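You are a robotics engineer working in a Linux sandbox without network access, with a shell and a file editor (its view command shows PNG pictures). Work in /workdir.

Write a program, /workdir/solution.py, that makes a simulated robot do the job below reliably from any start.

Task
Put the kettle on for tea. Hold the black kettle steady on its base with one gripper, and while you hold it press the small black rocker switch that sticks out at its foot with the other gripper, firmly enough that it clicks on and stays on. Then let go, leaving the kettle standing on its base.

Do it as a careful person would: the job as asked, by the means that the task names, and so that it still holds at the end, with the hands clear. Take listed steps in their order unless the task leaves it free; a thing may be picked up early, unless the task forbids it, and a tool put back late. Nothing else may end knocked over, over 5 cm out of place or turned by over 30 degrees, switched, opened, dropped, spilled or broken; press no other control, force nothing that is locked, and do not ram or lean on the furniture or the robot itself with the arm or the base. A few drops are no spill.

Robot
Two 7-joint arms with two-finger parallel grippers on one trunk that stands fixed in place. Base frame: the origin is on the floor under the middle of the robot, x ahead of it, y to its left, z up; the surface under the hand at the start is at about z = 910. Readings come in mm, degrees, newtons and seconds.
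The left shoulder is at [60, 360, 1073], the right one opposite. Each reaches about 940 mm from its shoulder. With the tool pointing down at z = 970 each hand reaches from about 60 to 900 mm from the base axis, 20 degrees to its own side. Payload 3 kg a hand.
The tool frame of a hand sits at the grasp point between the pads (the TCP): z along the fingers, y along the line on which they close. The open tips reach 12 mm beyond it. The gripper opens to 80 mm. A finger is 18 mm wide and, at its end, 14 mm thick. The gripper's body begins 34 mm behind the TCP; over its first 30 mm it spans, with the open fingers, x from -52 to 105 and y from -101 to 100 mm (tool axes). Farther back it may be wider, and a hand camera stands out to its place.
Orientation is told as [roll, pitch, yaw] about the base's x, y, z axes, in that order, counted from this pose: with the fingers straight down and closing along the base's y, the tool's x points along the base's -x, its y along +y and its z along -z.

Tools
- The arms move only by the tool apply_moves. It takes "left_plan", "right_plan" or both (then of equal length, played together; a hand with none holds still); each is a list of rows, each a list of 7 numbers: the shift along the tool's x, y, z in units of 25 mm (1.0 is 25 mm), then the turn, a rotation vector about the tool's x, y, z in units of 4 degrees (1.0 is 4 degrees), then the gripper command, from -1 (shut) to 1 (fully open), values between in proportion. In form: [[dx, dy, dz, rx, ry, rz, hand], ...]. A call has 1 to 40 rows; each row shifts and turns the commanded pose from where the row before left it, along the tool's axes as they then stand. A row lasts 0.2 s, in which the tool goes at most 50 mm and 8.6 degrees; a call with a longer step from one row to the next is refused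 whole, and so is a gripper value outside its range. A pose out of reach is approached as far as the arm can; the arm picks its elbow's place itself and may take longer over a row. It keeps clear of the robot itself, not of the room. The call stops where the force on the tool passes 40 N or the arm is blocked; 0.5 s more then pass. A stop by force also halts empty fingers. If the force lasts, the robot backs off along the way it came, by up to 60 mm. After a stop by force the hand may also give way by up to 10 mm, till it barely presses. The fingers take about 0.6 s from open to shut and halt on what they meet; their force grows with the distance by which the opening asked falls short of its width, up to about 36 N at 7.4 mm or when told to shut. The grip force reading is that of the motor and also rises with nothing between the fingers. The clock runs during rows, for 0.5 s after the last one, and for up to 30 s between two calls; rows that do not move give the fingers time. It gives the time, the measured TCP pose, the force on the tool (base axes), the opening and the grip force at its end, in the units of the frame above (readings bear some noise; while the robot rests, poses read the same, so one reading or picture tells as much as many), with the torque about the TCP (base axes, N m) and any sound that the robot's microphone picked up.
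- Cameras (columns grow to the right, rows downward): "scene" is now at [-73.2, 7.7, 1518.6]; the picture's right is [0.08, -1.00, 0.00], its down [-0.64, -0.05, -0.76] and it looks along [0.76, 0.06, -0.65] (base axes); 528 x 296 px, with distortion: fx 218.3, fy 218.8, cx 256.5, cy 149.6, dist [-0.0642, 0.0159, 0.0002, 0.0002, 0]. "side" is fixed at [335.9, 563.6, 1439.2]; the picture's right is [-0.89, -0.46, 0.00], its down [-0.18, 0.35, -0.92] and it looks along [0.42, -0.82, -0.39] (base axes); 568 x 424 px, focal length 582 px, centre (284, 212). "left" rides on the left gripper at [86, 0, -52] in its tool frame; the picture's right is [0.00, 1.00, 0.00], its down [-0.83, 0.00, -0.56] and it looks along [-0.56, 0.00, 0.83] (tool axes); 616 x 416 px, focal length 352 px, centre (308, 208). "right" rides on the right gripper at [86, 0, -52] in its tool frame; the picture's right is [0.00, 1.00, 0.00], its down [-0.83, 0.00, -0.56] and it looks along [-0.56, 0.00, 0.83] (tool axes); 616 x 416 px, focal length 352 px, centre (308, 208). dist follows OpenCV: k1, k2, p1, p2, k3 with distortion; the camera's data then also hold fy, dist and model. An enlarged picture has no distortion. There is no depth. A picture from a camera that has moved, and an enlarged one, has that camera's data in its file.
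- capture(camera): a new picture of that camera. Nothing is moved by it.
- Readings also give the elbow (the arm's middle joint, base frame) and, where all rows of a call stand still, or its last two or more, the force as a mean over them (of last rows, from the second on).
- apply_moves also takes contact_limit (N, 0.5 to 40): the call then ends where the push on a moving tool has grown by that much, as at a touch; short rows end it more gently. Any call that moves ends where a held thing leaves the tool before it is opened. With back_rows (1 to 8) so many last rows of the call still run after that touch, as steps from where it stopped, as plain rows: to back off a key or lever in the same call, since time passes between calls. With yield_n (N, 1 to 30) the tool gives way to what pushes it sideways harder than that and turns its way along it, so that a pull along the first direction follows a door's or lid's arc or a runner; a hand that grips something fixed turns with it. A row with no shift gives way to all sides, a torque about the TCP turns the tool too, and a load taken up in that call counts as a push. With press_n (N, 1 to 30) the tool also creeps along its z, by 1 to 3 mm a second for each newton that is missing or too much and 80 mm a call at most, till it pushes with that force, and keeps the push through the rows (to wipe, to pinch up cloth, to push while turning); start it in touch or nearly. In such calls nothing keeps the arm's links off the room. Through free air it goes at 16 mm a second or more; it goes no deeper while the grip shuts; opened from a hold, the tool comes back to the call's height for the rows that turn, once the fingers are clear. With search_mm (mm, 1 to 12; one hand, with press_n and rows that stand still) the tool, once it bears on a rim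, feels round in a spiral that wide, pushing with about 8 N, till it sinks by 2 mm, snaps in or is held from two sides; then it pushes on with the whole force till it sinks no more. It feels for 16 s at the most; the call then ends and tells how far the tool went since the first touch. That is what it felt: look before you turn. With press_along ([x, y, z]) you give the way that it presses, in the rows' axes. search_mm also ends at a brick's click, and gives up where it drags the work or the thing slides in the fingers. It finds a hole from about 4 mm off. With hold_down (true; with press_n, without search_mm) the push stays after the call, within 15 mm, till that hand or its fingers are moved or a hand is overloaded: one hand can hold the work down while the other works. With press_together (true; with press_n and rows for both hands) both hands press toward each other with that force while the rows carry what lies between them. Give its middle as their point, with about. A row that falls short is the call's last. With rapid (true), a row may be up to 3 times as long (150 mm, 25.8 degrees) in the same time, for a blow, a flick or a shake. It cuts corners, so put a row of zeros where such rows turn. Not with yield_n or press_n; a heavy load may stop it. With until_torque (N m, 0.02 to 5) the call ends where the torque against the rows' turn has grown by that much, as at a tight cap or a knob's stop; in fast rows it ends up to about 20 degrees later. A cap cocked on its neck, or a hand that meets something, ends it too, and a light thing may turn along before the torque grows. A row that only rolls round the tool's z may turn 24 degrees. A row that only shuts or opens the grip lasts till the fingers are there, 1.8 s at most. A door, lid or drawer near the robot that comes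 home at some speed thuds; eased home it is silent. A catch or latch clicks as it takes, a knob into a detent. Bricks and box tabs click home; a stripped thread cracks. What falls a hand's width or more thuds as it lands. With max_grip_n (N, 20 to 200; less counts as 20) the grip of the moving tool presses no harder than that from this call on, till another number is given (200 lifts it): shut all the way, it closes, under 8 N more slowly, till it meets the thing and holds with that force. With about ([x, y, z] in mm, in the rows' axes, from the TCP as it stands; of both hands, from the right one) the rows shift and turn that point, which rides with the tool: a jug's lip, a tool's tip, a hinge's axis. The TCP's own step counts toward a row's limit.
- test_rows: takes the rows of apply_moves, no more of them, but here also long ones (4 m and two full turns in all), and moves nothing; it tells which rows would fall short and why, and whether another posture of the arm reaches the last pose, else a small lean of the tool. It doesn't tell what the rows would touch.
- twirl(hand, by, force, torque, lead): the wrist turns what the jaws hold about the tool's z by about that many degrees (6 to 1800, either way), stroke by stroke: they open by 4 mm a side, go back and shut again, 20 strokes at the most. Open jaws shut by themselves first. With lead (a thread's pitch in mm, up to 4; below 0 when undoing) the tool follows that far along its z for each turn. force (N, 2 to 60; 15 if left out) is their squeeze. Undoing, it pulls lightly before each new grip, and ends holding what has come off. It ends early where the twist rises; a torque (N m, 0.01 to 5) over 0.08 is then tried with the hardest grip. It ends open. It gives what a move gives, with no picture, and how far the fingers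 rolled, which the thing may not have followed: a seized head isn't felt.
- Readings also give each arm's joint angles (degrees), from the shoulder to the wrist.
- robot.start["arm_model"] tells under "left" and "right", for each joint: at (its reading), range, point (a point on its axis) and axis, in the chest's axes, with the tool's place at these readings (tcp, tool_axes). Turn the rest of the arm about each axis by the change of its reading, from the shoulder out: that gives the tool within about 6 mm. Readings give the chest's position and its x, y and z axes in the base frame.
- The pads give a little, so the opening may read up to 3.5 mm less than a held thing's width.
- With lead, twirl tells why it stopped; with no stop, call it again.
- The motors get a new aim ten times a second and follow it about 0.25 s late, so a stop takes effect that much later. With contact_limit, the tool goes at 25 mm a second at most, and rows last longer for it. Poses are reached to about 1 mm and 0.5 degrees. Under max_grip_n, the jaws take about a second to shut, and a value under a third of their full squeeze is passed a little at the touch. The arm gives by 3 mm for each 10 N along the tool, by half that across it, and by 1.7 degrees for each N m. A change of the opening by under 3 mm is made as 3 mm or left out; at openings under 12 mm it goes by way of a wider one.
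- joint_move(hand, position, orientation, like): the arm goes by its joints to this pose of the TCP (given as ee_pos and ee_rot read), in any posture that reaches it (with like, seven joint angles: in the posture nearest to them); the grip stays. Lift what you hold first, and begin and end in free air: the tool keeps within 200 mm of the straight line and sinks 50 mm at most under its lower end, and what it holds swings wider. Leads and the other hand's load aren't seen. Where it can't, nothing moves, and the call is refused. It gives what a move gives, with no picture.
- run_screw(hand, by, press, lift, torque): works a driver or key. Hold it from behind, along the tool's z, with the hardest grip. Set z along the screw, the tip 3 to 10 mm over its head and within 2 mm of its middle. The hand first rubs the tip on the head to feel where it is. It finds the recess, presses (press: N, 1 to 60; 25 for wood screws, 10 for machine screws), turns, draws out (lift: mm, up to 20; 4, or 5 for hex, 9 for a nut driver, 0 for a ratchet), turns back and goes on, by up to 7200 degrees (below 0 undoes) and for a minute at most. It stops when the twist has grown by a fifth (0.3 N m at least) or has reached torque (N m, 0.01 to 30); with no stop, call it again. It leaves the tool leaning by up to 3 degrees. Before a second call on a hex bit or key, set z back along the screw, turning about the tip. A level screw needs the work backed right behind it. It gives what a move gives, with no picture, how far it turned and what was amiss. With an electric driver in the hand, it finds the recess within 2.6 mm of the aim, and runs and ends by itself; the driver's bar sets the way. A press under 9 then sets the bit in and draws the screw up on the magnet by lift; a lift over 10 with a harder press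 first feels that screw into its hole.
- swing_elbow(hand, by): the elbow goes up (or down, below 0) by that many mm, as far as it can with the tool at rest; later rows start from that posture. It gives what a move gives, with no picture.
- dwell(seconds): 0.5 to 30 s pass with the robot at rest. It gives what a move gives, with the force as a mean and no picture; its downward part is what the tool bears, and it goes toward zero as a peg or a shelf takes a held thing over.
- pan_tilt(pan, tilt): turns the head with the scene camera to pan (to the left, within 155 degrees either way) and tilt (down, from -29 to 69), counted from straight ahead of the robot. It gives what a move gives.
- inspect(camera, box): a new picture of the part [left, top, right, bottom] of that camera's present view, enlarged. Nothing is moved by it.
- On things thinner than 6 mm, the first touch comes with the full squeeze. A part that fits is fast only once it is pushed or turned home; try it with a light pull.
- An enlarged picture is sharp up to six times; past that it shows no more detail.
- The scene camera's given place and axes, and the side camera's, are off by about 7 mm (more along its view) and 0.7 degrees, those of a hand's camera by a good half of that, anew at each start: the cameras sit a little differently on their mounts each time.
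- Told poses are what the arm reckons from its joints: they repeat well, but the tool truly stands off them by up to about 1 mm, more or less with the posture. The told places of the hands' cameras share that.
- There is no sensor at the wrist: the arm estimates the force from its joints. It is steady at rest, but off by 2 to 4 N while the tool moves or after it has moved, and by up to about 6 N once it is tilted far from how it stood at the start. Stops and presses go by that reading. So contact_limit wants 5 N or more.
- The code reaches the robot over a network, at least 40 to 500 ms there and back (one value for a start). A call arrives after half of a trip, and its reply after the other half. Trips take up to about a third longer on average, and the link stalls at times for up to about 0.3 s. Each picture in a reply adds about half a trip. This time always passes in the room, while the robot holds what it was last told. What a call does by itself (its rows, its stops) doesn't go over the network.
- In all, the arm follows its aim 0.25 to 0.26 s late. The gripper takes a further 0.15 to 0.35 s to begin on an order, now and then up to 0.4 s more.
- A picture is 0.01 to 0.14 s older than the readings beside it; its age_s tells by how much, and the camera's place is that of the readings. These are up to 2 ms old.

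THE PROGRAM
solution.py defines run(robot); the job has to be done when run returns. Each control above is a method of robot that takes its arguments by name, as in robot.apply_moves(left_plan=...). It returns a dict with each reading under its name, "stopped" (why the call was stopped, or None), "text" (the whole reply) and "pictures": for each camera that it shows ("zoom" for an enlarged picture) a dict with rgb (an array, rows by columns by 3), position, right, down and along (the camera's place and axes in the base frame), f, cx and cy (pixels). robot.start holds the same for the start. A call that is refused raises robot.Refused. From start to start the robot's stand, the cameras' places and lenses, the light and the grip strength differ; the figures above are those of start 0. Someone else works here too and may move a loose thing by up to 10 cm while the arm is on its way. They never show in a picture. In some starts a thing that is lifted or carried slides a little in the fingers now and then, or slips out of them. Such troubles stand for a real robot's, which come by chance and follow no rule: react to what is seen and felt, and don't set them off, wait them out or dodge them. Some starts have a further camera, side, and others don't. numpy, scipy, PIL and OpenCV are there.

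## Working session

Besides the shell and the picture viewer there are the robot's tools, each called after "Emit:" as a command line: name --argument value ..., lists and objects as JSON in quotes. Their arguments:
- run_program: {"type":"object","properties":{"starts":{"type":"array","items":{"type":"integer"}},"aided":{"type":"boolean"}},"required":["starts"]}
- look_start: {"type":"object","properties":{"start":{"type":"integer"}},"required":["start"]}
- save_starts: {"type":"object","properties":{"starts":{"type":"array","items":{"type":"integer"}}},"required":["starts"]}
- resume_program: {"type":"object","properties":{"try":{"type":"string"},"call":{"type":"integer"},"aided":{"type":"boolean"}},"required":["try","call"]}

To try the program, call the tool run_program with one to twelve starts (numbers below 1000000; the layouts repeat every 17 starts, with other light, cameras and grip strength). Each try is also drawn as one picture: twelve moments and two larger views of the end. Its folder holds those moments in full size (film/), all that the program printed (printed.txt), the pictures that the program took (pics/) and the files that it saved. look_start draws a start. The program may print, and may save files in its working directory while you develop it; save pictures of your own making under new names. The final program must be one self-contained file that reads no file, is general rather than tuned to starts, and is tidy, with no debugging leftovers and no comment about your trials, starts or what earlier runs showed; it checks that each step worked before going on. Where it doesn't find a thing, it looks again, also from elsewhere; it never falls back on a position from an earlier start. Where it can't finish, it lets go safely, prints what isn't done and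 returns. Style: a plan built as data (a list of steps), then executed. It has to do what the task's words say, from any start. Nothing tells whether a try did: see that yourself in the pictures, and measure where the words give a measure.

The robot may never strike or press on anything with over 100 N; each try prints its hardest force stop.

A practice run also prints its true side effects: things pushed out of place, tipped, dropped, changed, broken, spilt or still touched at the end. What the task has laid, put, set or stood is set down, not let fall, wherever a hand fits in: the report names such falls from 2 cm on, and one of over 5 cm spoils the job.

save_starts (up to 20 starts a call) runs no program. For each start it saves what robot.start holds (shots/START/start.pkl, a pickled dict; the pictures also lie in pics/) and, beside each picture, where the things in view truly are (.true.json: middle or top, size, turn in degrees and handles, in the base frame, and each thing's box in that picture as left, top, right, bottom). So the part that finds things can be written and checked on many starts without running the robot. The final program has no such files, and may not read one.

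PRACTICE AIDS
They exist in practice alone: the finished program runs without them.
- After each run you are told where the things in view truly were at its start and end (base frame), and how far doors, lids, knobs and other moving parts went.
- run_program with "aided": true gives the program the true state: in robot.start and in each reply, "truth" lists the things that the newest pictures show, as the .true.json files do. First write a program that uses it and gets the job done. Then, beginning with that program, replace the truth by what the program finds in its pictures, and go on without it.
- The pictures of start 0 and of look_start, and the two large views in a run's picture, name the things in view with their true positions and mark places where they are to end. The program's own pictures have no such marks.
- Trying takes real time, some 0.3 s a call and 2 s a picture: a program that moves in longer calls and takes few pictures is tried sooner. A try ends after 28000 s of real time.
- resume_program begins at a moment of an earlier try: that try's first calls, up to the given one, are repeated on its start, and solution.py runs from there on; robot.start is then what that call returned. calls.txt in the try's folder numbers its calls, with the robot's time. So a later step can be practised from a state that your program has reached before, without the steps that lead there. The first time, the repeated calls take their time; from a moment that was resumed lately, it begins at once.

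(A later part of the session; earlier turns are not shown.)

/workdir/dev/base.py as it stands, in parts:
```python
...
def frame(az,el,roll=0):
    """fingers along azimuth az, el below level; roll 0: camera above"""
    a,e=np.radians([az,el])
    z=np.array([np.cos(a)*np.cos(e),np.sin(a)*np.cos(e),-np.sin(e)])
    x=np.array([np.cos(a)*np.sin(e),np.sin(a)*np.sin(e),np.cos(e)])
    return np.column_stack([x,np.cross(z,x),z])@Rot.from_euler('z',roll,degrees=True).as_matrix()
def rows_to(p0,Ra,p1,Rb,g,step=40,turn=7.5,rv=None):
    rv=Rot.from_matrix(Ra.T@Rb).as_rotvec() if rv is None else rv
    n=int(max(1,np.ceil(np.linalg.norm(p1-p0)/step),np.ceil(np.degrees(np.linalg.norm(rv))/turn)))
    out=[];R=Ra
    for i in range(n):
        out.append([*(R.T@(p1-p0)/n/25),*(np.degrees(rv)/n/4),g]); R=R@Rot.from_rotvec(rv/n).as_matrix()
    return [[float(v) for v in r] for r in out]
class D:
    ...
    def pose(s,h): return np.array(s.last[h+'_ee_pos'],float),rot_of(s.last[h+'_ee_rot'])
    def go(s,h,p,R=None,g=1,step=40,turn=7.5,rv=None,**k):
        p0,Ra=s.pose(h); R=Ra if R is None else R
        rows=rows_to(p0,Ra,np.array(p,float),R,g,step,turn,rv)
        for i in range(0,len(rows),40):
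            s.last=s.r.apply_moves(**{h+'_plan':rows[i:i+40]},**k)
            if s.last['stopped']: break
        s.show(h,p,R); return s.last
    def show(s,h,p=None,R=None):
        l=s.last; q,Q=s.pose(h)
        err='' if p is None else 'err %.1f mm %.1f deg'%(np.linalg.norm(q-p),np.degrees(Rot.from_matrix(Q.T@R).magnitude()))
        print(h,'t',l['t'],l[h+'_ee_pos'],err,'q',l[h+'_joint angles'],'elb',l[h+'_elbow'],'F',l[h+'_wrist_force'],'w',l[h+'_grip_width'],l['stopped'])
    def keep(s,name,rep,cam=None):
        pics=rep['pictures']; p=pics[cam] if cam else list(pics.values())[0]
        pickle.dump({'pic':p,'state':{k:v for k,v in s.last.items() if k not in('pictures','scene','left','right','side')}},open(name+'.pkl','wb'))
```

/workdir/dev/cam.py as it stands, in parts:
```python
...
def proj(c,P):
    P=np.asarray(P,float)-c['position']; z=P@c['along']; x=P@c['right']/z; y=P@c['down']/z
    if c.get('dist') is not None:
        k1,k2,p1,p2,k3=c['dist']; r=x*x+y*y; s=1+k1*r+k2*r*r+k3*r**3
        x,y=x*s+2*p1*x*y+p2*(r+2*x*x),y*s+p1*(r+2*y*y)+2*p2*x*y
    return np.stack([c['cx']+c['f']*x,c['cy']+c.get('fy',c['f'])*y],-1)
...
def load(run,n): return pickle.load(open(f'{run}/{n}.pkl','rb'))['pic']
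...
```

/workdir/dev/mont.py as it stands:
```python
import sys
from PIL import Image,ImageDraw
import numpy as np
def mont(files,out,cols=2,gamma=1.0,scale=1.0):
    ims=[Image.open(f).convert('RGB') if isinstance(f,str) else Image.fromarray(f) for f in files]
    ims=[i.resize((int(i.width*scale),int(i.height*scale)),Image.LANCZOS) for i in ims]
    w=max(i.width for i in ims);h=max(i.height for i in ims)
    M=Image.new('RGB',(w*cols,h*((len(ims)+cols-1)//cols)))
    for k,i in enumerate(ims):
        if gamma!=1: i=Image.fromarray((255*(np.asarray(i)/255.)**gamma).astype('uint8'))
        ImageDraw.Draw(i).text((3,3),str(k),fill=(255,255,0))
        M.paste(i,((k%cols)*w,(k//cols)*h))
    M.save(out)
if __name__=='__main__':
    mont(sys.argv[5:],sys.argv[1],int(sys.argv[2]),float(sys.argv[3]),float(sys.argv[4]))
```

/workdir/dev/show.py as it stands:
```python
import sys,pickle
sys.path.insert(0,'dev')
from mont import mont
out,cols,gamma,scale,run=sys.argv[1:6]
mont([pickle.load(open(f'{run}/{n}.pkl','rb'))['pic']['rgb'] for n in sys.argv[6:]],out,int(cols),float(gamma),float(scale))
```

View /workdir/view/a.png

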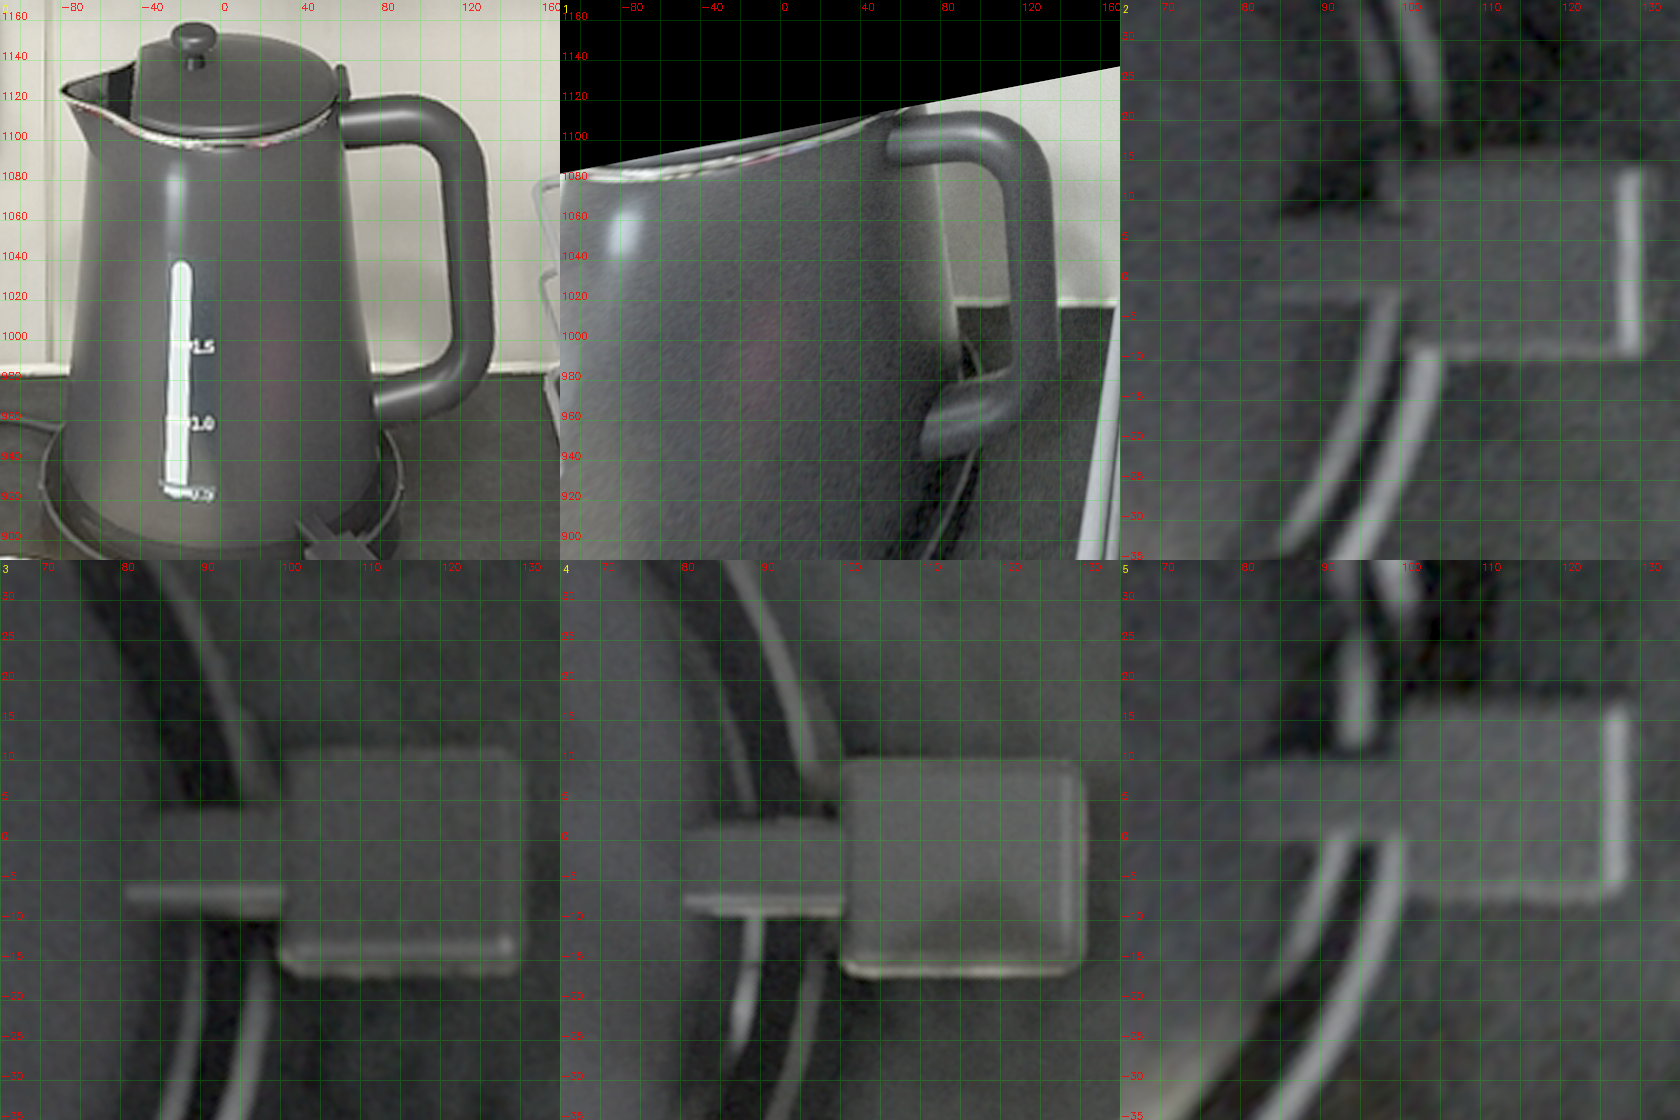

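```bash
cd /workdir; cat > dev/arm.py <<'EOF'
import numpy as np,pickle
from scipy.spatial.transform import Rotation as Rot
from scipy.optimize import least_squares
from base import frame,rot_of,rpy_of
AM=pickle.load(open('/workdir/shots/0/start.pkl','rb'))['arm_model']
CH=np.array([0,0,1073.])
def rod(a,t):
    K=np.array([[0,-a[2],a[1]],[a[2],0,-a[0]],[-a[1],a[0],0]]); return np.eye(3)+np.sin(t)*K+(1-np.cos(t))*K@K
def fk(h,q):
    m=AM[h]; R=np.eye(3); t=np.zeros(3); P=[];A=[]
    for i in range(7):
        p=R@m['point'][i]+t; a=R@m['axis'][i]; a/=np.linalg.norm(a); P.append(p+CH);A.append(a)
        Q=rod(a,np.radians(q[i]-m['at'][i])); R=Q@R; t=Q@(t-p)+p
    return R@m['tcp']+t+CH, R@np.array(m['tool_axes']).T, np.array(P),np.array(A)
def seg(a,b,r,n=None,r2=None):
    a=np.array(a,float);b=np.array(b,float); n=n or max(2,int(np.linalg.norm(b-a)/(r*.6))+1)
    return np.c_[np.linspace(a,b,n),np.linspace(r,r2 or r,n)]
def hand_spheres(w,h):
    S=[]
    for z,r,x in((-44,10,10),(-58,14,9),(-78,20,8)):
        for sx in(-1,1): S.append(seg([sx*x,-101+r,z],[sx*x,101-r,z],r,n=int(200/r)))
    S.append(seg([0,-45,-95],[0,45,-95],30))
    S.append(np.array([[86,0,-52,22.]])); S.append(seg([86,0,-52],[28,0,-100],7))
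    S.append(seg([-38,0,-45],[-38,0,-70],20))
    sg=-1 if h=='left' else 1
    S.append(seg([0,sg*95,-70],[0,sg*92,-118],9)); S.append(seg([0,sg*92,-118],[0,sg*45,-128],9))
    S.append(seg([0,-sg*40,-132],[0,-sg*68,-132],28))
    for sy in(-1,1): S.append(seg([0,sy*(w/2+13),-14],[0,sy*(w/2+16),-34],13,n=3))
    return np.vstack(S)
def tips(w):
    return np.vstack([seg([sx*3,sy*(w/2+7),5],[sx*3,sy*(w/2+7),-6],7,n=3) for sx in(-1,1) for sy in(-1,1)])
def spheres(h,q,w):
    p,R,P,A=fk(h,q); z=R[:,2]
    H=hand_spheres(w,h); H=np.c_[H[:,:3]@R.T+p,H[:,3]]
    W=P[5]; inn=A[5]*(1 if h=='right' else -1); f=A[4]*(1 if h=='right' else -1)
    S=[seg(p-135*z,p-245*z,47),seg(W,p-207*z,48),seg(W-5*inn,W+82*inn,50),
       seg(W+92*inn,W+80*inn-170*f,38,r2=32),seg(W-185*f+25*inn,W-384*f,58,r2=62),
       seg(P[3]-55*A[3],P[3]+55*A[3],62),seg(P[2],P[1],64)]
    return H,np.vstack(S)
def ik(h,p,R,q0,fix=None):
    rg=np.array(AM[h]['range']); rg=rg+[1,-1]
    def res(q):
        a,B,P,A=fk(h,q); r=[*(a-p),*(200*Rot.from_matrix(R.T@B).as_rotvec()),*(0.002*(q-q0))]
        if fix: r.append(q[fix[0]]-fix[1])
        return r
    s=least_squares(res,np.clip(q0,rg[:,0]+.1,rg[:,1]-.1),bounds=(rg[:,0],rg[:,1]))
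    return s.x,np.linalg.norm(s.fun[:6])
def draw(c,Ss,scale=1):
    import cv2; from cam import proj
    im=cv2.resize(c['rgb'],None,fx=scale,fy=scale,interpolation=cv2.INTER_CUBIC); m=np.zeros(im.shape[:2],'uint8')
    for S in Ss:
        m[:]=0
        for s in S:
            d=(s[:3]-c['position'])@c['along']
            if d>100: cv2.circle(m,tuple(int(v*scale) for v in proj(c,s[:3])),int(scale*s[3]*c['f']/d),255,-1)
        cv2.drawContours(im,cv2.findContours(m,cv2.RETR_LIST,cv2.CHAIN_APPROX_NONE)[0],-1,(255,0,0),1)
    return im
EOF
python3 - <<'EOF'
import sys; sys.path.insert(0,'dev')
from arm import *; from mont import mont
ims=[]
def one(c,st,sc=1):
    S=[]
    for h in('left','right'):
        p,R,P,A=fk(h,st[h+'_joint angles']); print(np.round(p-st[h+'_ee_pos'],1),end=' ')
        S+=spheres(h,st[h+'_joint angles'],st[h+'_grip_width'])
    ims.append(draw(c,S,sc))
for n in('s1','s4','h1','cab'):
    d=pickle.load(open(f'runs/003_start0/{n}.pkl','rb')); one(d['pic'],d['state'])
for s in(3,7):
    d=pickle.load(open(f'shots/{s}/start.pkl','rb')); one(d['pictures']['side'],d)
mont(ims,'view/a.png',3)
EOF
```

```text
[-0.3 -0.3 -0.4] [ 0.4 -0.7  0. ] [ 0.1  0.6 -0.5] [-0.2 -0.  -0.4] [-0.3 -0.3 -0.4] [ 0.4 -0.7  0. ] [-0.1 -0.4 -0.3] [-0.2 -0.  -0.4] [-0.2 -0.4 -0.2] [-0.1  0.2 -0.3] [0.1 0.  0. ] [0.1 0.1 0.5] 
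```

View /workdir/view/a.png

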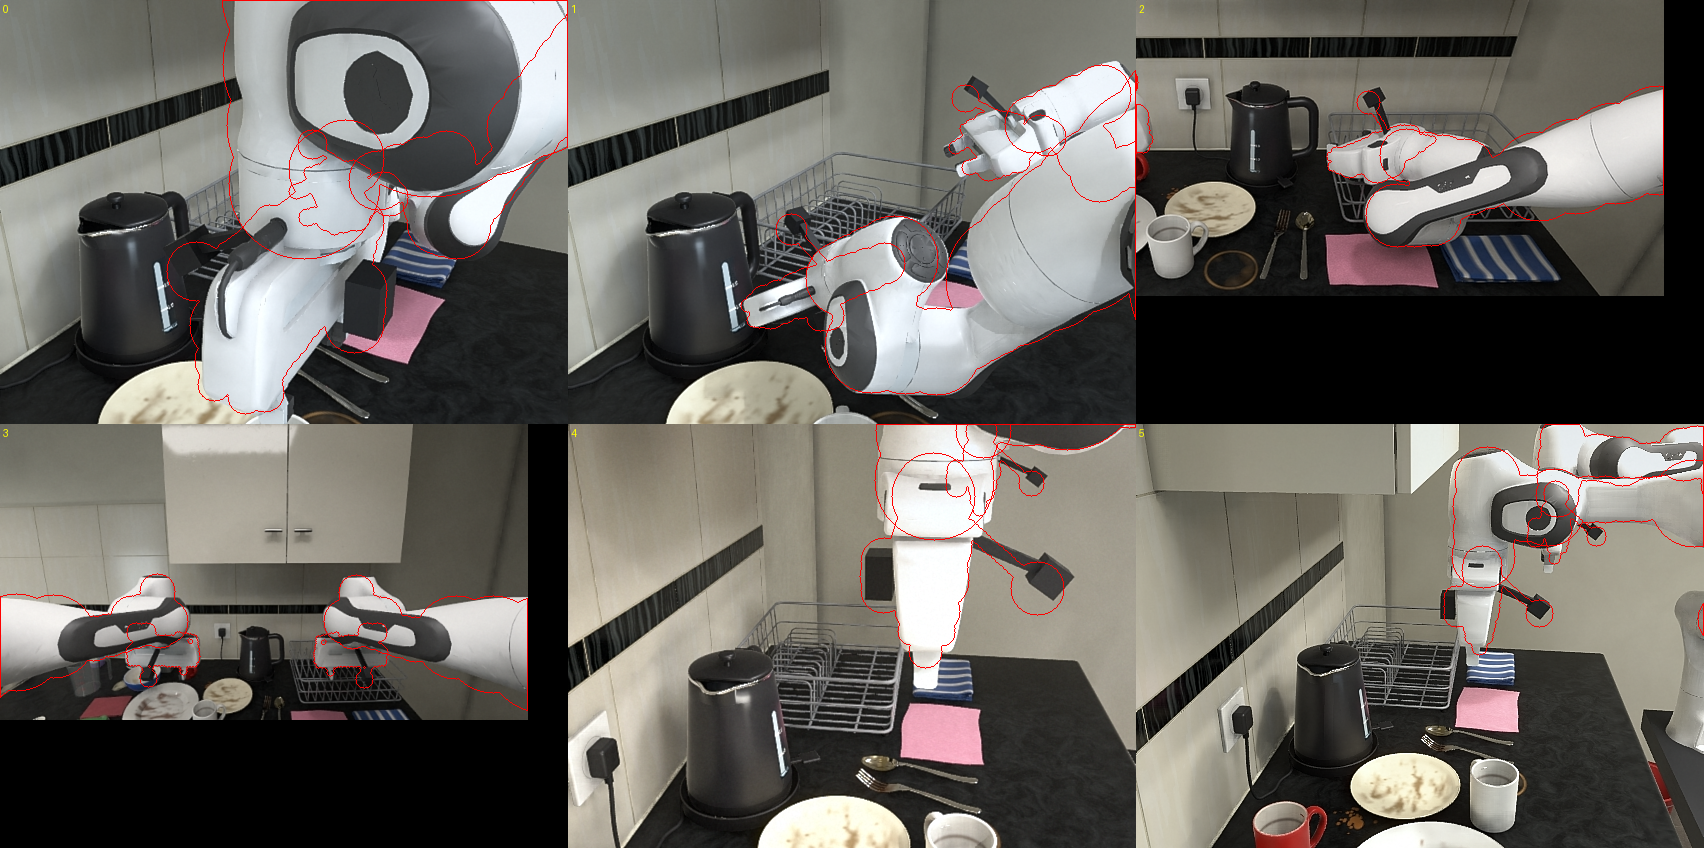

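```bash
cd /workdir; sed -i 's/np.array(\[\[86,0,-52,22.\]\])/np.array([[91,0,-60,21.]])/' dev/arm.py; cat > dev/world.py <<'EOF'
import numpy as np
from arm import *
LAY={'A':np.array([0,0,0.]),'B':np.array([0,50,0.]),'C':np.array([50,100,0.])}
AX=np.array([875,8.3,0.])
def box(P,lo,hi):
    d=np.maximum(np.array(lo)-P,P-np.array(hi)); return np.linalg.norm(np.maximum(d,0),axis=1)+np.minimum(d.max(1),0)
def cyl(P,c,r,z0,z1):
    d=np.c_[np.hypot(P[:,0]-c[0],P[:,1]-c[1])-r,np.maximum(z0-P[:,2],P[:,2]-z1)]
    return np.linalg.norm(np.maximum(d,0),axis=1)+np.minimum(d.max(1),0)
HANDLE=np.vstack([seg([0,-60,1106],[0,-105,1106],12),seg([0,-105,1106],[0,-122,1088],12),seg([0,-124,1088],[0,-129,990],12),seg([0,-128,985],[0,-75,958],12)])
def env(S,off,handle=True,dk=(0,0,0)):
    P=S[:,:3]-off; r=S[:,3]; K=P-dk
    o={'top':P[:,2]-910,'wall':1005-P[:,0],'rack':box(P,[650,-580,900],[970,-160,1035]),'plate':cyl(P,[710,120],100,900,930),
       'mug':np.minimum(cyl(P,[550,177],40,900,1005),cyl(P,[578,130],20,900,995)),'cutl':box(P,[505,-100,900],[702,5,932]),'cab':box(P,[670,-480,1430],[1100,350,2000]),
       'kettle':np.minimum(cyl(K,AX,78-17*(np.clip(K[:,2],935,1120)-935)/185,900,1135),cyl(K,AX,90,900,933))}
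    if handle: o['handle']=(np.linalg.norm((K-AX)[:,None]-HANDLE[None,:,:3],axis=2)-12).min(1)
    return {k:(v-r).min() for k,v in o.items()}
def gap(A,B): return (np.linalg.norm(A[:,None,:3]-B[None,:,:3],axis=2)-A[:,None,3]-B[None,:,3]).min()
def lim(h,q):
    rg=np.array(AM[h]['range']); return np.minimum(q-rg[:,0],rg[:,1]-q)
SW=np.array([np.cos(np.radians(210)),np.sin(np.radians(210)),0])*117+[0,0,952]
def press_tcp(R,pt):
    C=np.array([[sx*9,sy*13,12] for sx in(-1,1) for sy in(-1,1)])@R.T
    wgt=np.exp(-(C[:,2]-C[:,2].min())/1.5); c=wgt@C/wgt.sum(); c[2]=C[:,2].min()
    return pt-c
EOF
cat > dev/search1.py <<'EOF'
import sys; sys.path.insert(0,'dev')
from world import *
for L in 'CA':
  off=LAY[L]
  for roll in (0,180):
   for az in (25,35,45,55,65,75):
    for el in (15,25,35,45,55):
      p=AX+off+[0,-125,1068]; R=frame(az,el,roll); best=None
      for q5 in(-120,-90,-60,-30,0,30,60,90):
        q,e=ik('right',p,R,np.array([25,50,0,45,q5,20,-180 if roll==0 else 0.]),fix=(4,q5))
        if e>1: continue
        H,A=spheres('right',q,50); c=env(np.vstack([H,A]),off,False); k=min(c,key=c.get)
        sc=min(c[k],lim('right',q).min()*3)
        if best is None or sc>best[0]: best=(sc,k,c[k],q,c['rack'])
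      if best and best[0]>5: print(L,roll,az,el,'%.0f %s %.0f rack %.0f'%(best[0],best[1],best[2],best[4]),best[3].round())
EOF
time python3 dev/search1.py
```

```text
C 0 25 35 13 rack 13 rack 13 [  19.   63.    5.   43.    0.   19. -186.]
C 0 35 35 9 rack 9 rack 9 [  13.   65.   20.   40.    0.   23. -203.]
A 0 25 35 13 rack 13 rack 13 [   3.   41.   18.   84.   -0.    2. -195.]
A 0 25 45 8 kettle 8 rack 22 [   7.   40.   13.   78.    0.   17. -192.]
A 0 35 35 9 rack 9 rack 9 [ -18.   51.   46.   81.  -30.    9. -189.]
A 0 35 45 19 rack 19 rack 19 [ -16.   51.   46.   75.  -30.   24. -188.]
A 0 35 55 18 kettle 18 rack 29 [   3.   44.   18.   67.    0.   37. -202.]
A 0 45 35 8 rack 8 rack 8 [ -25.   59.   59.   78.  -30.   17. -205.]
A 0 45 45 18 rack 18 rack 18 [ -21.   57.   56.   72.  -30.   30. -202.]
A 0 45 55 28 rack 28 rack 28 [ -22.   70.   77.   60.  -60.   55. -192.]
A 0 55 35 8 rack 8 rack 8 [ -31.   82.   87.   71.  -60.   37. -206.]
A 0 55 45 14 rack 18 rack 18 [ -27.   78.   85.   64.  -60.   49. -204.]
A 0 55 55 21 kettle 27 rack 28 [ -18.   90.  111.   53.  -90.   74. -202.]
A 180 35 55 9 rack 9 rack 9 [  3.  44.  18.  67.   0.  37. -22.]
A 180 45 55 9 rack 9 rack 9 [ -2.  47.  26.  64.   0.  42. -34.]
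A 180 55 55 9 rack 9 rack 9 [ -4.  51.  31.  58.   0.  49. -44.]
A 180 65 55 9 rack 9 rack 9 [ -4.  56.  34.  48.   0.  58. -54.]
real	1m10.843s
user	1m10.947s
sys	0m0.052s
```

```bash
cd /workdir; python3 - <<'EOF'
import re
s=open('dev/arm.py').read()
s=s.replace("def hand_spheres(w,h):","import functools\n@functools.lru_cache(None)\ndef hand_spheres(w,h):")
open('dev/arm.py','w').write(s)
EOF
cat > dev/search2.py <<'EOF'
import sys; sys.path.insert(0,'dev')
from world import *
from scipy.optimize import minimize
L=sys.argv[1]; off=LAY[L]; rng=np.random.default_rng(0)
def desc(R):
    z=R[:,2]; az=np.degrees(np.arctan2(z[1],z[0])); el=np.degrees(np.arcsin(-z[2])); F=frame(az,el)
    return np.round([az,el,np.degrees(np.arctan2(R[:,0]@F[:,1],R[:,0]@F[:,0]))])
def parts(x):
    qr,ql=x[:7]*30,x[7:14]*30
    pr,Rr,_,_=fk('right',qr); pl,Rl,_,_=fk('left',ql)
    Sr=np.vstack(spheres('right',qr,24)); Sl=np.vstack(spheres('left',ql,0))
    cr=env(Sr,off,False); cl=env(Sl,off); 
    return qr,ql,pr,Rr,pl,Rl,cr,cl,gap(Sr,Sl)
def cons(x):
    qr,ql,pr,Rr,pl,Rl,cr,cl,g=parts(x)
    return np.array([*cr.values(),*cl.values(),g-10,*(lim('right',qr)*2),*(lim('left',ql)*2)]+[1078-pr[2]+x[14]*10])/10-x[14]
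def eq(x):
    qr,ql=x[:7]*30,x[7:14]*30
    pr,Rr,_,_=fk('right',qr); pl,Rl,_,_=fk('left',ql)
    return np.array([*(pr-(AX+off+[0,-124.5,0]))[:2],Rr[2,1]*100,*(pl-press_tcp(Rl,AX+off+SW))])/10
for az,el,roll in ((-10,55,180),(-20,25,0),(10,45,30),(10,45,-30),(20,65,180),(30,60,150),(-10,60,90),(-10,60,-90),(-20,15,0)):
    qr,_=ik('right',AX+off+[0,-125,1075],frame(35,35),np.array([13,65,20,40,0,23,-200.]))
    R=frame(az,el,roll); ql,e=ik('left',press_tcp(R,AX+off+SW),R,np.array([30,50,0,70,0,30,-160. if abs(roll)<80 else 0 if abs(roll)>100 else -roll]))
    s=minimize(lambda x:-x[14],np.r_[qr/30,ql/30,0],constraints=[{'type':'ineq','fun':cons},{'type':'eq','fun':eq}],method='SLSQP',options={'maxiter':60,'eps':1e-4})
    qr,ql,pr,Rr,pl,Rl,cr,cl,g=parts(s.x)
    print(L,'m %.0f eq %.1f'%(s.x[14]*10,np.abs(eq(s.x)).max()*10),'R',desc(Rr),pr[2].round(),qr.round(),'L',desc(Rl),ql.round(),'gap %.0f'%g)
    print('     ',{k:round(v) for k,v in cr.items() if v<45},{k:round(v) for k,v in cl.items() if v<45},flush=True)
EOF
export OMP_NUM_THREADS=1; (python3 dev/search2.py C > /tmp/c.txt &  python3 dev/search2.py A > /tmp/a.txt; wait); cat /tmp/c.txt /tmp/a.txt
```

```text
C m 16 eq 0.0 R [36. 37. -0.] 1078.0 [  12.   68.   25.   34.   -7.   29. -201.] L [ -14.   58. -179.] [29. 44. -8. 81.  0. 24.  9.] gap 26
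      {'rack': 21, 'kettle': 31} {'top': 38, 'rack': 16, 'plate': 40, 'cutl': 16, 'kettle': 16}
C m 16 eq 0.0 R [39. 36.  0.] 1075.0 [   7.   73.   44.   31.  -25.   32. -201.] L [-17.  34. -25.] [  33.   46.   -9.   91.   22.  -12. -166.] gap 26
      {'rack': 16, 'kettle': 36} {'top': 36, 'rack': 16, 'plate': 16, 'cutl': 16, 'kettle': 16}
C m 10 eq 0.1 R [24. 40.  0.] 1078.0 [  20.   69.    6.   27.   -3.   33. -183.] L [-7. 38. 34.] [  37.   45.  -24.   88.  -38.   -2. -155.] gap 19
      {'rack': 27, 'kettle': 10} {'top': 31, 'rack': 33, 'plate': 37, 'mug': 34, 'cutl': 10, 'kettle': 14}
C m 16 eq 0.0 R [38. 36.  0.] 1078.0 [  11.   76.   44.   22.  -26.   36. -201.] L [-17.  34. -25.] [  34.   46.  -12.   92.   11.  -12. -155.] gap 26
      {'rack': 20, 'kettle': 35} {'top': 36, 'rack': 16, 'plate': 16, 'cutl': 16, 'kettle': 16}
C m 18 eq 0.0 R [40. 35. -0.] 1078.0 [   5.   77.   59.   28.  -41.   34. -200.] L [-33.  55. 156.] [23. 43. -0. 82. 16. 21.  1.] gap 30
      {'rack': 18, 'kettle': 38} {'top': 40, 'rack': 18, 'plate': 39, 'cutl': 18, 'kettle': 18}
C m 16 eq 0.0 R [28. 39.  0.] 1078.0 [  20.   73.    7.   21.    0.   35. -190.] L [-20.  47. 138.] [26. 43. -4. 87.  1.  7. 44.] gap 26
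      {'rack': 25, 'kettle': 16} {'top': 38, 'rack': 22, 'plate': 18, 'cutl': 16, 'kettle': 16}
C m -0 eq 0.0 R [48. 25.  0.] 1078.0 [  -1.   94.  106.   35.  -79.   34. -209.] L [-18.  48.  80.] [ -16.   58.   52.   80.  -83.   30. -209.] gap 10
      {'rack': 7, 'kettle': 43} {'top': 22, 'rack': 9, 'plate': 44, 'mug': 43, 'cutl': 0, 'kettle': 0}
C m 1 eq 0.0 R [47. 30.  0.] 1078.0 [   0.   84.   83.   31.  -57.   34. -208.] L [ -44.   48. -108.] [-18.  59.  52.  82. -47.  21. -75.] gap 11
      {'rack': 12, 'kettle': 42} {'top': 23, 'plate': 16, 'mug': 33, 'cutl': 1, 'kettle': 1}
C m 16 eq 0.0 R [38. 37.  0.] 1078.0 [  10.   72.   37.   29.  -18.   33. -201.] L [-17.  34. -25.] [  33.   46.   -9.   91.   20.  -12. -164.] gap 26
      {'rack': 20, 'kettle': 35} {'top': 36, 'rack': 16, 'plate': 16, 'cutl': 16, 'kettle': 16}
A m 18 eq 0.0 R [46. 45.  0.] 1071.0 [ -24.   61.   62.   70.  -38.   34. -200.] L [  -2.   57. -166.] [ 44.  45. -18.  79.  -8.  29.  25.] gap 28
      {'rack': 22, 'kettle': 39} {'top': 40, 'rack': 18, 'plate': 38, 'cutl': 18, 'kettle': 18}
A m 16 eq 0.0 R [39. 50.  0.] 1071.0 [ -10.   48.   38.   71.  -15.   31. -201.] L [-17.  34. -25.] [  57.   51.  -28.   87.   45.   -8. -170.] gap 26
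      {'rack': 26, 'kettle': 28} {'top': 36, 'rack': 16, 'plate': 16, 'cutl': 16, 'kettle': 16}
A m 19 eq 0.1 R [41. 68.  0.] 1078.0 [   1.   64.   45.   31.  -33.   72. -200.] L [ 5. 43. 38.] [  55.   47.  -32.   84.  -27.   19. -150.] gap 28
      {'kettle': 19} {'top': 34, 'rack': 19, 'cutl': 19, 'kettle': 19}
A m 13 eq 0.0 R [37. 43.  0.] 1077.0 [ -11.   46.   37.   77.  -11.   20. -202.] L [ -1.  39. -34.] [ 65.  53. -44.  87.  -2.   9. -98.] gap 29
      {'rack': 25, 'kettle': 29} {'top': 33, 'rack': 13, 'plate': 13, 'cutl': 13, 'kettle': 13}
A m 18 eq 0.0 R [42. 39.  0.] 1078.0 [ -25.   58.   59.   76.  -37.   23. -196.] L [  -2.   57. -166.] [ 43.  45. -17.  79. -10.  30.  26.] gap 28
      {'rack': 22, 'kettle': 39} {'top': 40, 'rack': 18, 'plate': 38, 'cutl': 18, 'kettle': 18}
A m 7 eq 0.1 R [58. 41.  0.] 1078.0 [ -27.   89.  100.   64.  -74.   55. -206.] L [-41.  52.  78.] [23. 43.  9. 85.  7. 15. 83.] gap 17
      {'rack': 24} {'top': 29, 'rack': 31, 'plate': 17, 'cutl': 7, 'kettle': 7}
A m 3 eq 5.2 R [57. 36.  0.] 1076.0 [ -31.   85.   93.   68.  -65.   44. -207.] L [-11.  50.  90.] [   5.   49.   34.   79.  -70.   33. -207.] gap 16
      {'rack': 16} {'top': 26, 'rack': 7, 'plate': 38, 'cutl': 4, 'kettle': 3}
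A m 7 eq 0.0 R [58. 42.  0.] 1078.0 [ -24.   96.  112.   62.  -86.   62. -206.] L [-34.  52. -99.] [  4.  49.  32.  82. -45.  21. -58.] gap 17
      {'rack': 25} {'top': 29, 'plate': 21, 'cutl': 7, 'kettle': 7}
A m 18 eq 0.0 R [41. 68.  0.] 1078.0 [   3.   67.   47.   25.  -35.   75. -200.] L [ 4. 36. 31.] [  60.   49.  -40.   87.  -35.   12. -133.] gap 28
      {'kettle': 18} {'top': 31, 'rack': 18, 'plate': 43, 'cutl': 18, 'kettle': 32}
```

```bash
cd /workdir; cat dev/base.py > solution.py; cat >> solution.py <<'EOF'
def kettle(rep):
    t=rep['truth']; t=t['things'] if isinstance(t,dict) else t
    k=[o for o in t if o['name']=='kettle'][0]; a=np.radians(k['yaw'])
    print('kettle',k['centre'],k['yaw'],k['tilt'],[o['now'] for o in t if o['name']=='kettle switch'])
    return np.array([k['centre'][0]-31.5*np.cos(a),k['centre'][1]-31.5*np.sin(a),0]),k['yaw']
def pol(a,r,z=0): return np.array([r*np.cos(np.radians(a)),r*np.sin(np.radians(a)),z])
def extra(rep): print('   ',[l for l in rep['text'].split('\n') if not l.startswith(('left_','right_','chest','head','t:','left joints','right joints'))])
def run(robot):
    d=D(robot)
    K,yaw=kettle(robot.start)
    d.go('left',[450,260,1200]); d.go('right',[450,-260,1200])
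    Rr=frame(36,37); G=K+pol(yaw,124.5,1076)
    d.go('right',[450,-260,1200],frame(0,90),rv=np.radians([0,0,-179.9]))
    d.go('right',G-Rr[:,2]*170,Rr)
    d.go('left',K+[-250,60,1090],frame(-12,42,180)); d.keep('l0',robot.capture(camera='left'))
    d.go('right',G-Rr[:,2]*70,Rr,g=.3); d.keep('r0',robot.capture(camera='right'))
    r=robot.capture(camera='left'); d.keep('l1',r); K,yaw=kettle(r); G=K+pol(yaw,124.5,1076)
    d.go('right',G-Rr[:,2]*70,Rr,g=.3)
    d.go('right',G,Rr,g=.3,step=10,contact_limit=8); d.keep('r1',robot.capture(camera='right'))
    d.last=robot.apply_moves(right_plan=[[0,0,0,0,0,0,-1]]*2,max_grip_n=30); d.show('right'); print(d.last['right_grasp_force']); extra(d.last)
    r=robot.capture(camera='left'); d.keep('l2',r); K,yaw=kettle(r)
    Rl=frame(-12,58,180); S=K+pol(yaw-60,118,952); T=S-Rl[:,2]*12-Rl[:,0]*9
    d.go('left',T+pol(168,60,45),Rl,g=-1); d.keep('l3',robot.capture(camera='left'))
    d.go('left',T+[0,0,10],Rl,g=-1,step=10,contact_limit=8); d.keep('l4',robot.capture(camera='left')); d.keep('s0',robot.capture(camera='side'))
    for dz in(3,0,-2,-4,-6,-8,-10,-12,-14):
        d.go('left',T+[0,0,dz],Rl,g=-1,step=2,contact_limit=12); extra(d.last)
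        if d.last['stopped'] or d.last['left_wrist_force'][2]>12: break
    r=robot.capture(camera='left'); d.keep('l5',r); kettle(r); d.keep('r2',robot.capture(camera='right'))
    d.go('left',T+[0,0,10],Rl,g=-1,step=10); d.keep('l6',robot.capture(camera='left'))
    d.go('left',T+pol(168,60,45),Rl,g=-1); d.keep('l7',robot.capture(camera='left'))
    d.go('left',K+[-250,60,1090],frame(-12,42,180),g=-1)
    d.last=robot.apply_moves(right_plan=[[0,0,0,0,0,0,.3]]*2)
    d.go('right',G-Rr[:,2]*170,Rr,g=.3,step=15)
    r=robot.capture(camera='left'); d.keep('l8',r); kettle(r)
EOF
```

```text
(no output)
```

Emit:
run_program --starts '[1]' --aided true

```text
start 1: the program ran to its end; ended at 134 s after 47 calls; force stops 0; side effects: none; picture: runs/004_start1/film.png
truly, at the start (base frame, mm): kettle middle [925.0, 76.0, 1024.0], turned -90.0 degrees; kettle switch middle [828.0, 52.0, 948.0], turned to 0.0 degrees (shut 0.0, open 14.0); dirty mug middle [610.0, 260.0, 957.0], turned -60.0 degrees; folded tea towel middle [615.0, -350.0, 918.0], turned -90.0 degrees; dish cloth middle [617.0, -123.0, 911.0], its own corners [[548.0, -20.0, 913.0], [542.0, -217.0, 911.0], [680.0, -224.0, 911.0], [687.0, -27.0, 911.0]], 100% lying open; dirty dinner plate middle [685.0, 460.0, 922.0], turned -90.0 degrees; dish rack middle [860.0, -270.0, 973.0], turned -90.0 degrees; dirty spoon middle [655.0, 20.0, 919.0], turned -5.0 degrees; dirty side plate middle [760.0, 220.0, 920.0], turned -90.0 degrees; dirty fork middle [655.0, 80.0, 921.0], turned -15.0 degrees
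truly, at the end (base frame, mm): kettle middle [927.0, 75.0, 1024.0], turned -89.0 degrees; kettle switch middle [831.0, 49.0, 948.0], turned to 0.0 degrees (shut 0.0, open 14.0); dirty mug middle [610.0, 260.0, 957.0], turned -60.0 degrees; dirty fork middle [655.0, 80.0, 921.0], turned -15.0 degrees; dirty side plate middle [760.0, 220.0, 920.0], turned -90.0 degrees; dirty spoon middle [655.0, 20.0, 919.0], turned -5.0 degrees; kettle lid middle [927.0, 103.0, 1125.0], turned to -0.0 degrees (shut 0.0, open 82.0); dish rack middle [860.0, -270.0, 973.0], turned -90.0 degrees; kettle base middle [925.0, 108.0, 921.0], turned -90.0 degrees; dish cloth middle [617.0, -123.0, 911.0], its own corners [[548.0, -20.0, 913.0], [542.0, -217.0, 911.0], [680.0, -224.0, 911.0], [687.0, -27.0, 911.0]], 100% lying open; dirty dinner plate middle [685.0, 460.0, 922.0], turned -90.0 degrees; kettle base plug middle [1038.0, 280.0, 1075.0], turned -90.0 degrees; kettle base cord middle [1011.0, 232.0, 943.0]; dirty mug middle [900.0, 420.0, 957.0], turned -130.0 degrees; folded tea towel middle [615.0, -350.0, 918.0], turned -90.0 degrees
truly, parts that move: kettle switch turns from 0 (shut) to 14 (open) degrees: 0 at the start, 0 to 0 on the way, 0 at the end; kettle lid turns from 0 (shut) to 82 (open) degrees: -0 at the start, -0 to -0 on the way, -0 at the end
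9, 72.2, 1022.8] err 22.8 mm 2.3 deg q [6.1, 27.2, 17.5, 101.0, -34.5, 21.8, 36.2] elb [271.0, 312.0, 1318.0] F [-0.7, 0.4, 2.2] w 0.0 None
left t 25.5 [753.9, 72.5, 1022.8] err 89.6 mm 2.4 deg q [6.2, 27.2, 17.4, 101.0, -34.6, 21.7, 36.3] elb [271.0, 312.0, 1318.0] F [-0.3, 0.3, 2.3] w 0.0 None
left t 36.3 [754.0, 72.4, 1022.8] err 93.2 mm 2.4 deg q [6.2, 27.2, 17.4, 101.0, -34.6, 21.7, 36.3] elb [271.0, 312.0, 1318.0] F [-0.4, 0.2, 2.2] w 0.0 None
    []
left t 47.0 [754.0, 72.5, 1022.8] err 95.0 mm 2.4 deg q [6.2, 27.2, 17.4, 101.0, -34.6, 21.7, 36.3] elb [271.0, 312.0, 1318.0] F [-0.3, 0.3, 2.4] w 0.0 None
    []
left t 58.0 [754.0, 72.5, 1022.8] err 96.2 mm 2.4 deg q [6.2, 27.2, 17.4, 101.0, -34.6, 21.7, 36.3] elb [271.0, 312.0, 1318.0] F [-0.4, 0.3, 2.3] w 0.0 None
    []
left t 68.9 [754.0, 72.5, 1022.8] err 97.4 mm 2.4 deg q [6.2, 27.2, 17.4, 101.0, -34.6, 21.7, 36.3] elb [271.0, 312.0, 1318.0] F [-0.2, 0.3, 2.3] w 0.0 None
    []
left t 80.1 [754.0, 72.5, 1022.8] err 98.6 mm 2.4 deg q [6.2, 27.2, 17.4, 101.0, -34.6, 21.7, 36.3] elb [271.0, 312.0, 1318.0] F [-0.2, 0.3, 2.3] w 0.0 None
    []
left t 91.3 [754.0, 72.5, 1022.8] err 99.9 mm 2.4 deg q [6.2, 27.2, 17.4, 101.0, -34.6, 21.7, 36.3] elb [271.0, 312.0, 1318.0] F [-0.4, 0.3, 2.1] w 0.0 None
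    []
left t 102.7 [754.0, 72.5, 1022.8] err 101.2 mm 2.4 deg q [6.2, 27.2, 17.4, 101.0, -34.6, 21.7, 36.3] elb [271.0, 312.0, 1318.0] F [-0.4, 0.3, 2.2] w 0.0 None
    []
left t 114.2 [754.0, 72.5, 1022.8] err 102.5 mm 2.4 deg q [6.2, 27.2, 17.4, 101.0, -34.6, 21.7, 36.3] elb [271.0, 312.0, 1318.0] F [-0.3, 0.4, 2.2] w 0.0 None
    []
left t 125.8 [754.0, 72.5, 1022.8] err 103.9 mm 2.4 deg q [6.2, 27.2, 17.4, 101.0, -34.6, 21.7, 36.3] elb [271.0, 312.0, 1318.0] F [-0.3, 0.4, 2.2] w 0.0 None
    []
kettle [927.0, 75.0, 1024.0] -89.0 0 [0.0]
left t 126.8 [754.0, 72.5, 1022.8] err 89.5 mm 2.4 deg q [6.2, 27.2, 17.4, 101.0, -34.6, 21.7, 36.3] elb [271.0, 312.0, 1318.0] F [-0.3, 0.4, 2.2] w 0.0 None
left t 127.7 [754.0, 72.5, 1022.8] err 22.9 mm 2.4 deg q [6.2, 27.2, 17.4, 101.0, -34.6, 21.7, 36.3] elb [271.0, 312.0, 1318.0] F [-0.3, 0.3, 2.2] w 0.0 None
left t 129.4 [675.8, 165.4, 1090.0] err 0.4 mm 0.5 deg q [3.3, 5.0, 8.6, 127.3, -46.8, 0.0, 45.9] elb [168.1, 340.9, 1381.2] F [1.5, 0.7, 0.7] w 0.0 None
right t 133.7 [814.3, -96.3, 1178.5] err 1.0 mm 0.2 deg q [-23.6, 33.8, 51.0, 91.2, -19.5, 15.5, -189.5] elb [286.1, -389.0, 1307.0] F [3.9, -1.5, -4.7] w 52.5 None
kettle [927.0, 75.0, 1024.0] -89.0 0 [0.0]
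```

```bash
cd /workdir; head -16 runs/004_start1/printed.txt | cut -c1-220; python3 dev/show.py view/a.png 3 0.7 .8 runs/004_start1 l0 r0 l1 r1 l2 s0
```

```text
kettle [925.0, 76.0, 1024.0] -90.0 0 [0.0]
left t 1.0 [449.4, 260.6, 1200.1] err 0.9 mm 0.2 deg q [4.6, -28.8, 7.8, 128.1, 3.7, 80.5, 10.8] elb [-21.0, 355.1, 1388.8] F [3.4, 0.4, 1.0] w 79.9 None
right t 2.2 [450.0, -260.4, 1199.8] err 0.4 mm 0.2 deg q [8.7, -28.7, 4.4, 128.2, 2.2, 80.2, 12.3] elb [-19.1, -366.0, 1390.1] F [1.1, 0.8, 1.4] w 79.9 None
right t 7.6 [449.6, -259.6, 1200.0] err 0.6 mm 0.1 deg q [43.1, -31.2, -22.3, 127.8, -11.6, 81.8, -154.5] elb [8.9, -450.0, 1383.0] F [0.3, -0.3, -1.7] w 79.9 None
right t 11.0 [815.8, -97.3, 1177.8] err 1.0 mm 0.4 deg q [-9.3, 27.3, 33.9, 91.2, 8.6, 15.4, -208.8] elb [270.2, -348.1, 1323.1] F [0.7, 1.0, -1.7] w 79.9 None
left t 13.3 [675.3, 167.4, 1089.6] err 0.5 mm 0.1 deg q [-1.4, 4.9, 12.9, 127.1, -50.3, 0.4, 49.2] elb [168.0, 344.0, 1381.0] F [2.5, -0.9, 0.5] w 79.9 None
right t 15.4 [880.1, -49.7, 1118.6] err 0.6 mm 0.1 deg q [-3.0, 47.9, 34.5, 69.4, -14.1, 17.7, -194.7] elb [342.2, -328.1, 1234.0] F [2.2, -0.8, -1.8] w 52.1 None
kettle [925.0, 76.0, 1024.0] -90.0 0 [0.0]
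right t 17.1 [879.1, -50.4, 1118.4] err 0.9 mm 0.1 deg q [-3.2, 47.6, 34.5, 69.9, -14.1, 17.4, -194.6] elb [341.1, -328.9, 1236.1] F [1.5, -0.2, -1.3] w 52.1 None
right t 20.6 [925.3, -17.1, 1075.8] err 0.4 mm 0.1 deg q [9.9, 69.3, 31.6, 33.7, -15.1, 29.5, -198.2] elb [367.9, -262.0, 1118.9] F [2.0, -0.3, -2.2] w 52.1 None
right t 22.9 [925.6, -16.7, 1075.2]  q [10.0, 69.1, 31.1, 34.1, -15.8, 28.8, -198.2] elb [368.0, -262.1, 1119.9] F [0.2, -2.5, -1.6] w 24.8 None
25.8
    []
kettle [926.0, 74.0, 1024.0] -89.0 0 [0.0]
left t 24.6 [753.9, 72.2, 1022.8] err 22.8 mm 2.3 deg q [6.1, 27.2, 17.5, 101.0, -34.5, 21.8, 36.2] elb [271.0, 312.0, 1318.0] F [-0.7, 0.4, 2.2] w 0.0 None
left t 25.5 [753.9, 72.5, 1022.8] err 89.6 mm 2.4 deg q [6.2, 27.2, 17.4, 101.0, -34.6, 21.7, 36.3] elb [271.0, 312.0, 1318.0] F [-0.3, 0.3, 2.3] w 0.0 None
```

View /workdir/view/a.png

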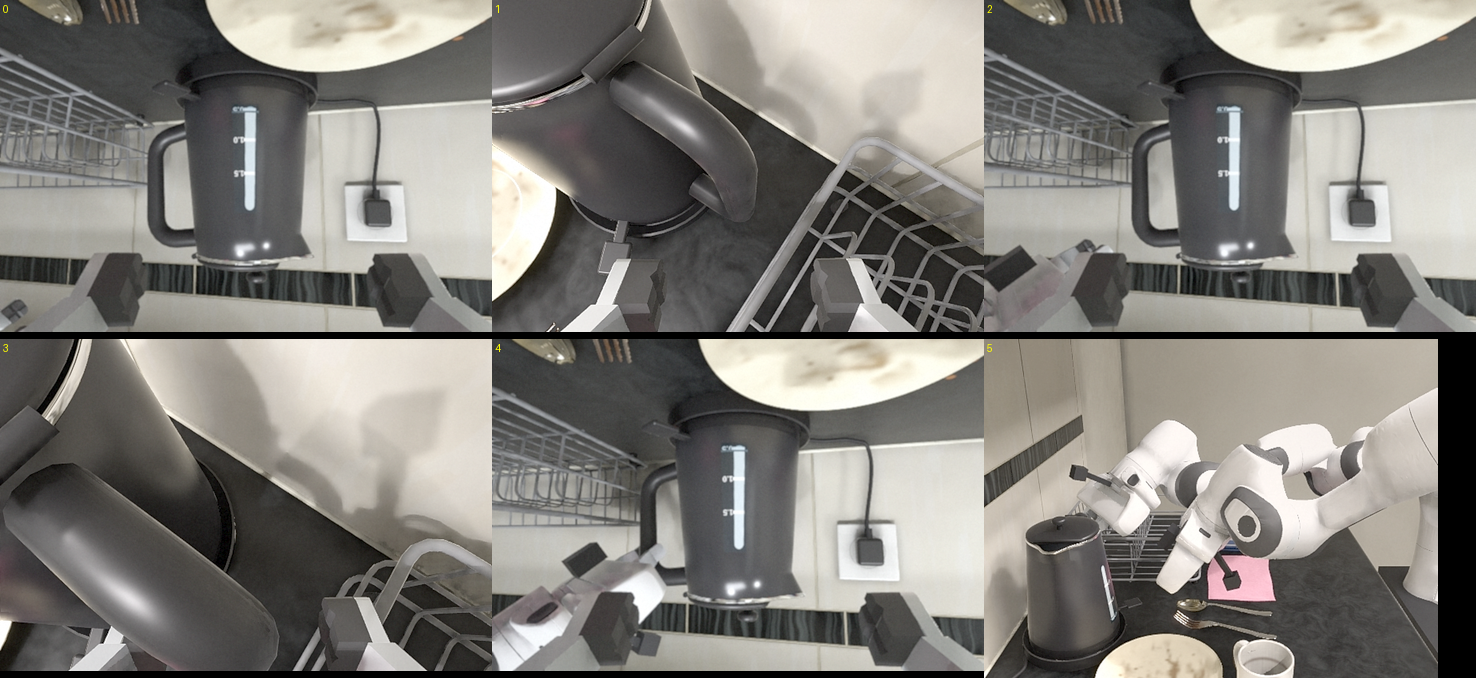

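```bash
cd /workdir; grep -n apply runs/004_start1/calls.txt | head -14; python3 - <<'EOF'
import sys; sys.path.insert(0,'dev')
from world import *
st=pickle.load(open('runs/004_start1/l4.pkl','rb'))['state']; print(st['text'][-500:])
Hl,Al=spheres('left',st['left_joint angles'],0);Hr,Ar=spheres('right',st['right_joint angles'],25)
print(gap(Hl,Hr),gap(Hl,Ar),gap(Al,Hr),gap(Al,Ar))
print(env(np.vstack([Hr,Ar]),LAY['C'],False))
EOF
cat dev/base.py > solution.py; cat >> solution.py <<'EOF'
def run(robot):
    d=D(robot); d.show('left')
    p,R=d.pose('left')
    for T in ([820,50,975],[770,60,1010],[760,70,1000]):
        print(robot.test_rows(left_plan=rows_to(p,R,np.array(T,float),frame(-12,58,180),-1))['text'])
EOF
```

```text
1:1 1.0 s apply_moves
2:2 2.2 s apply_moves
3:3 7.6 s apply_moves
4:4 11.0 s apply_moves
5:5 13.3 s apply_moves
7:7 15.4 s apply_moves
10:10 17.1 s apply_moves
11:11 20.6 s apply_moves
13:13 22.9 s apply_moves
15:15 24.6 s apply_moves
17:17 25.5 s apply_moves
20:20 34.3 s apply_moves
21:21 36.3 s apply_moves
22:22 44.9 s apply_moves
0 mm and 0.0 degrees)
right_ee_pos: [925.7, -16.6, 1075.1]
right_ee_rot: [2.1, 53.3, -142.3]
right_wrist_force: [2.2, 0.6, -1.6]
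right_torque: [-0.5, -0.6, 0.09]
right_grip_width: 24.4
right_grasp_force: 25.7
right_joint angles: [10.1, 69.2, 31.0, 34.0, -15.8, 28.8, -198.2]
right_elbow: [368.1, -262.0, 1119.1]
left joints allow a turn about the tool's z of: [120.0, 0.0]
chest position: [0.1, 0.2, 1072.9]
chest axes: [[1.0, 0.0, 0.0], [0.0, 1.0, 0.0], [0.0, 0.0, 1.0]]
head pan, tilt: [-5.1, 36.8]
53.59984591880267 2.358301152317125 88.87820661755245 41.214456615933955
{'top': np.float64(99.0), 'wall': np.float64(89.92001242413335), 'rack': np.float64(17.767700441830776), 'plate': np.float64(181.38426450362678), 'mug': np.float64(258.94295186150686), 'cutl': np.float64(171.4886266873794), 'cab': np.float64(161.27274439375174), 'kettle': np.float64(30.388876766122202)}
```

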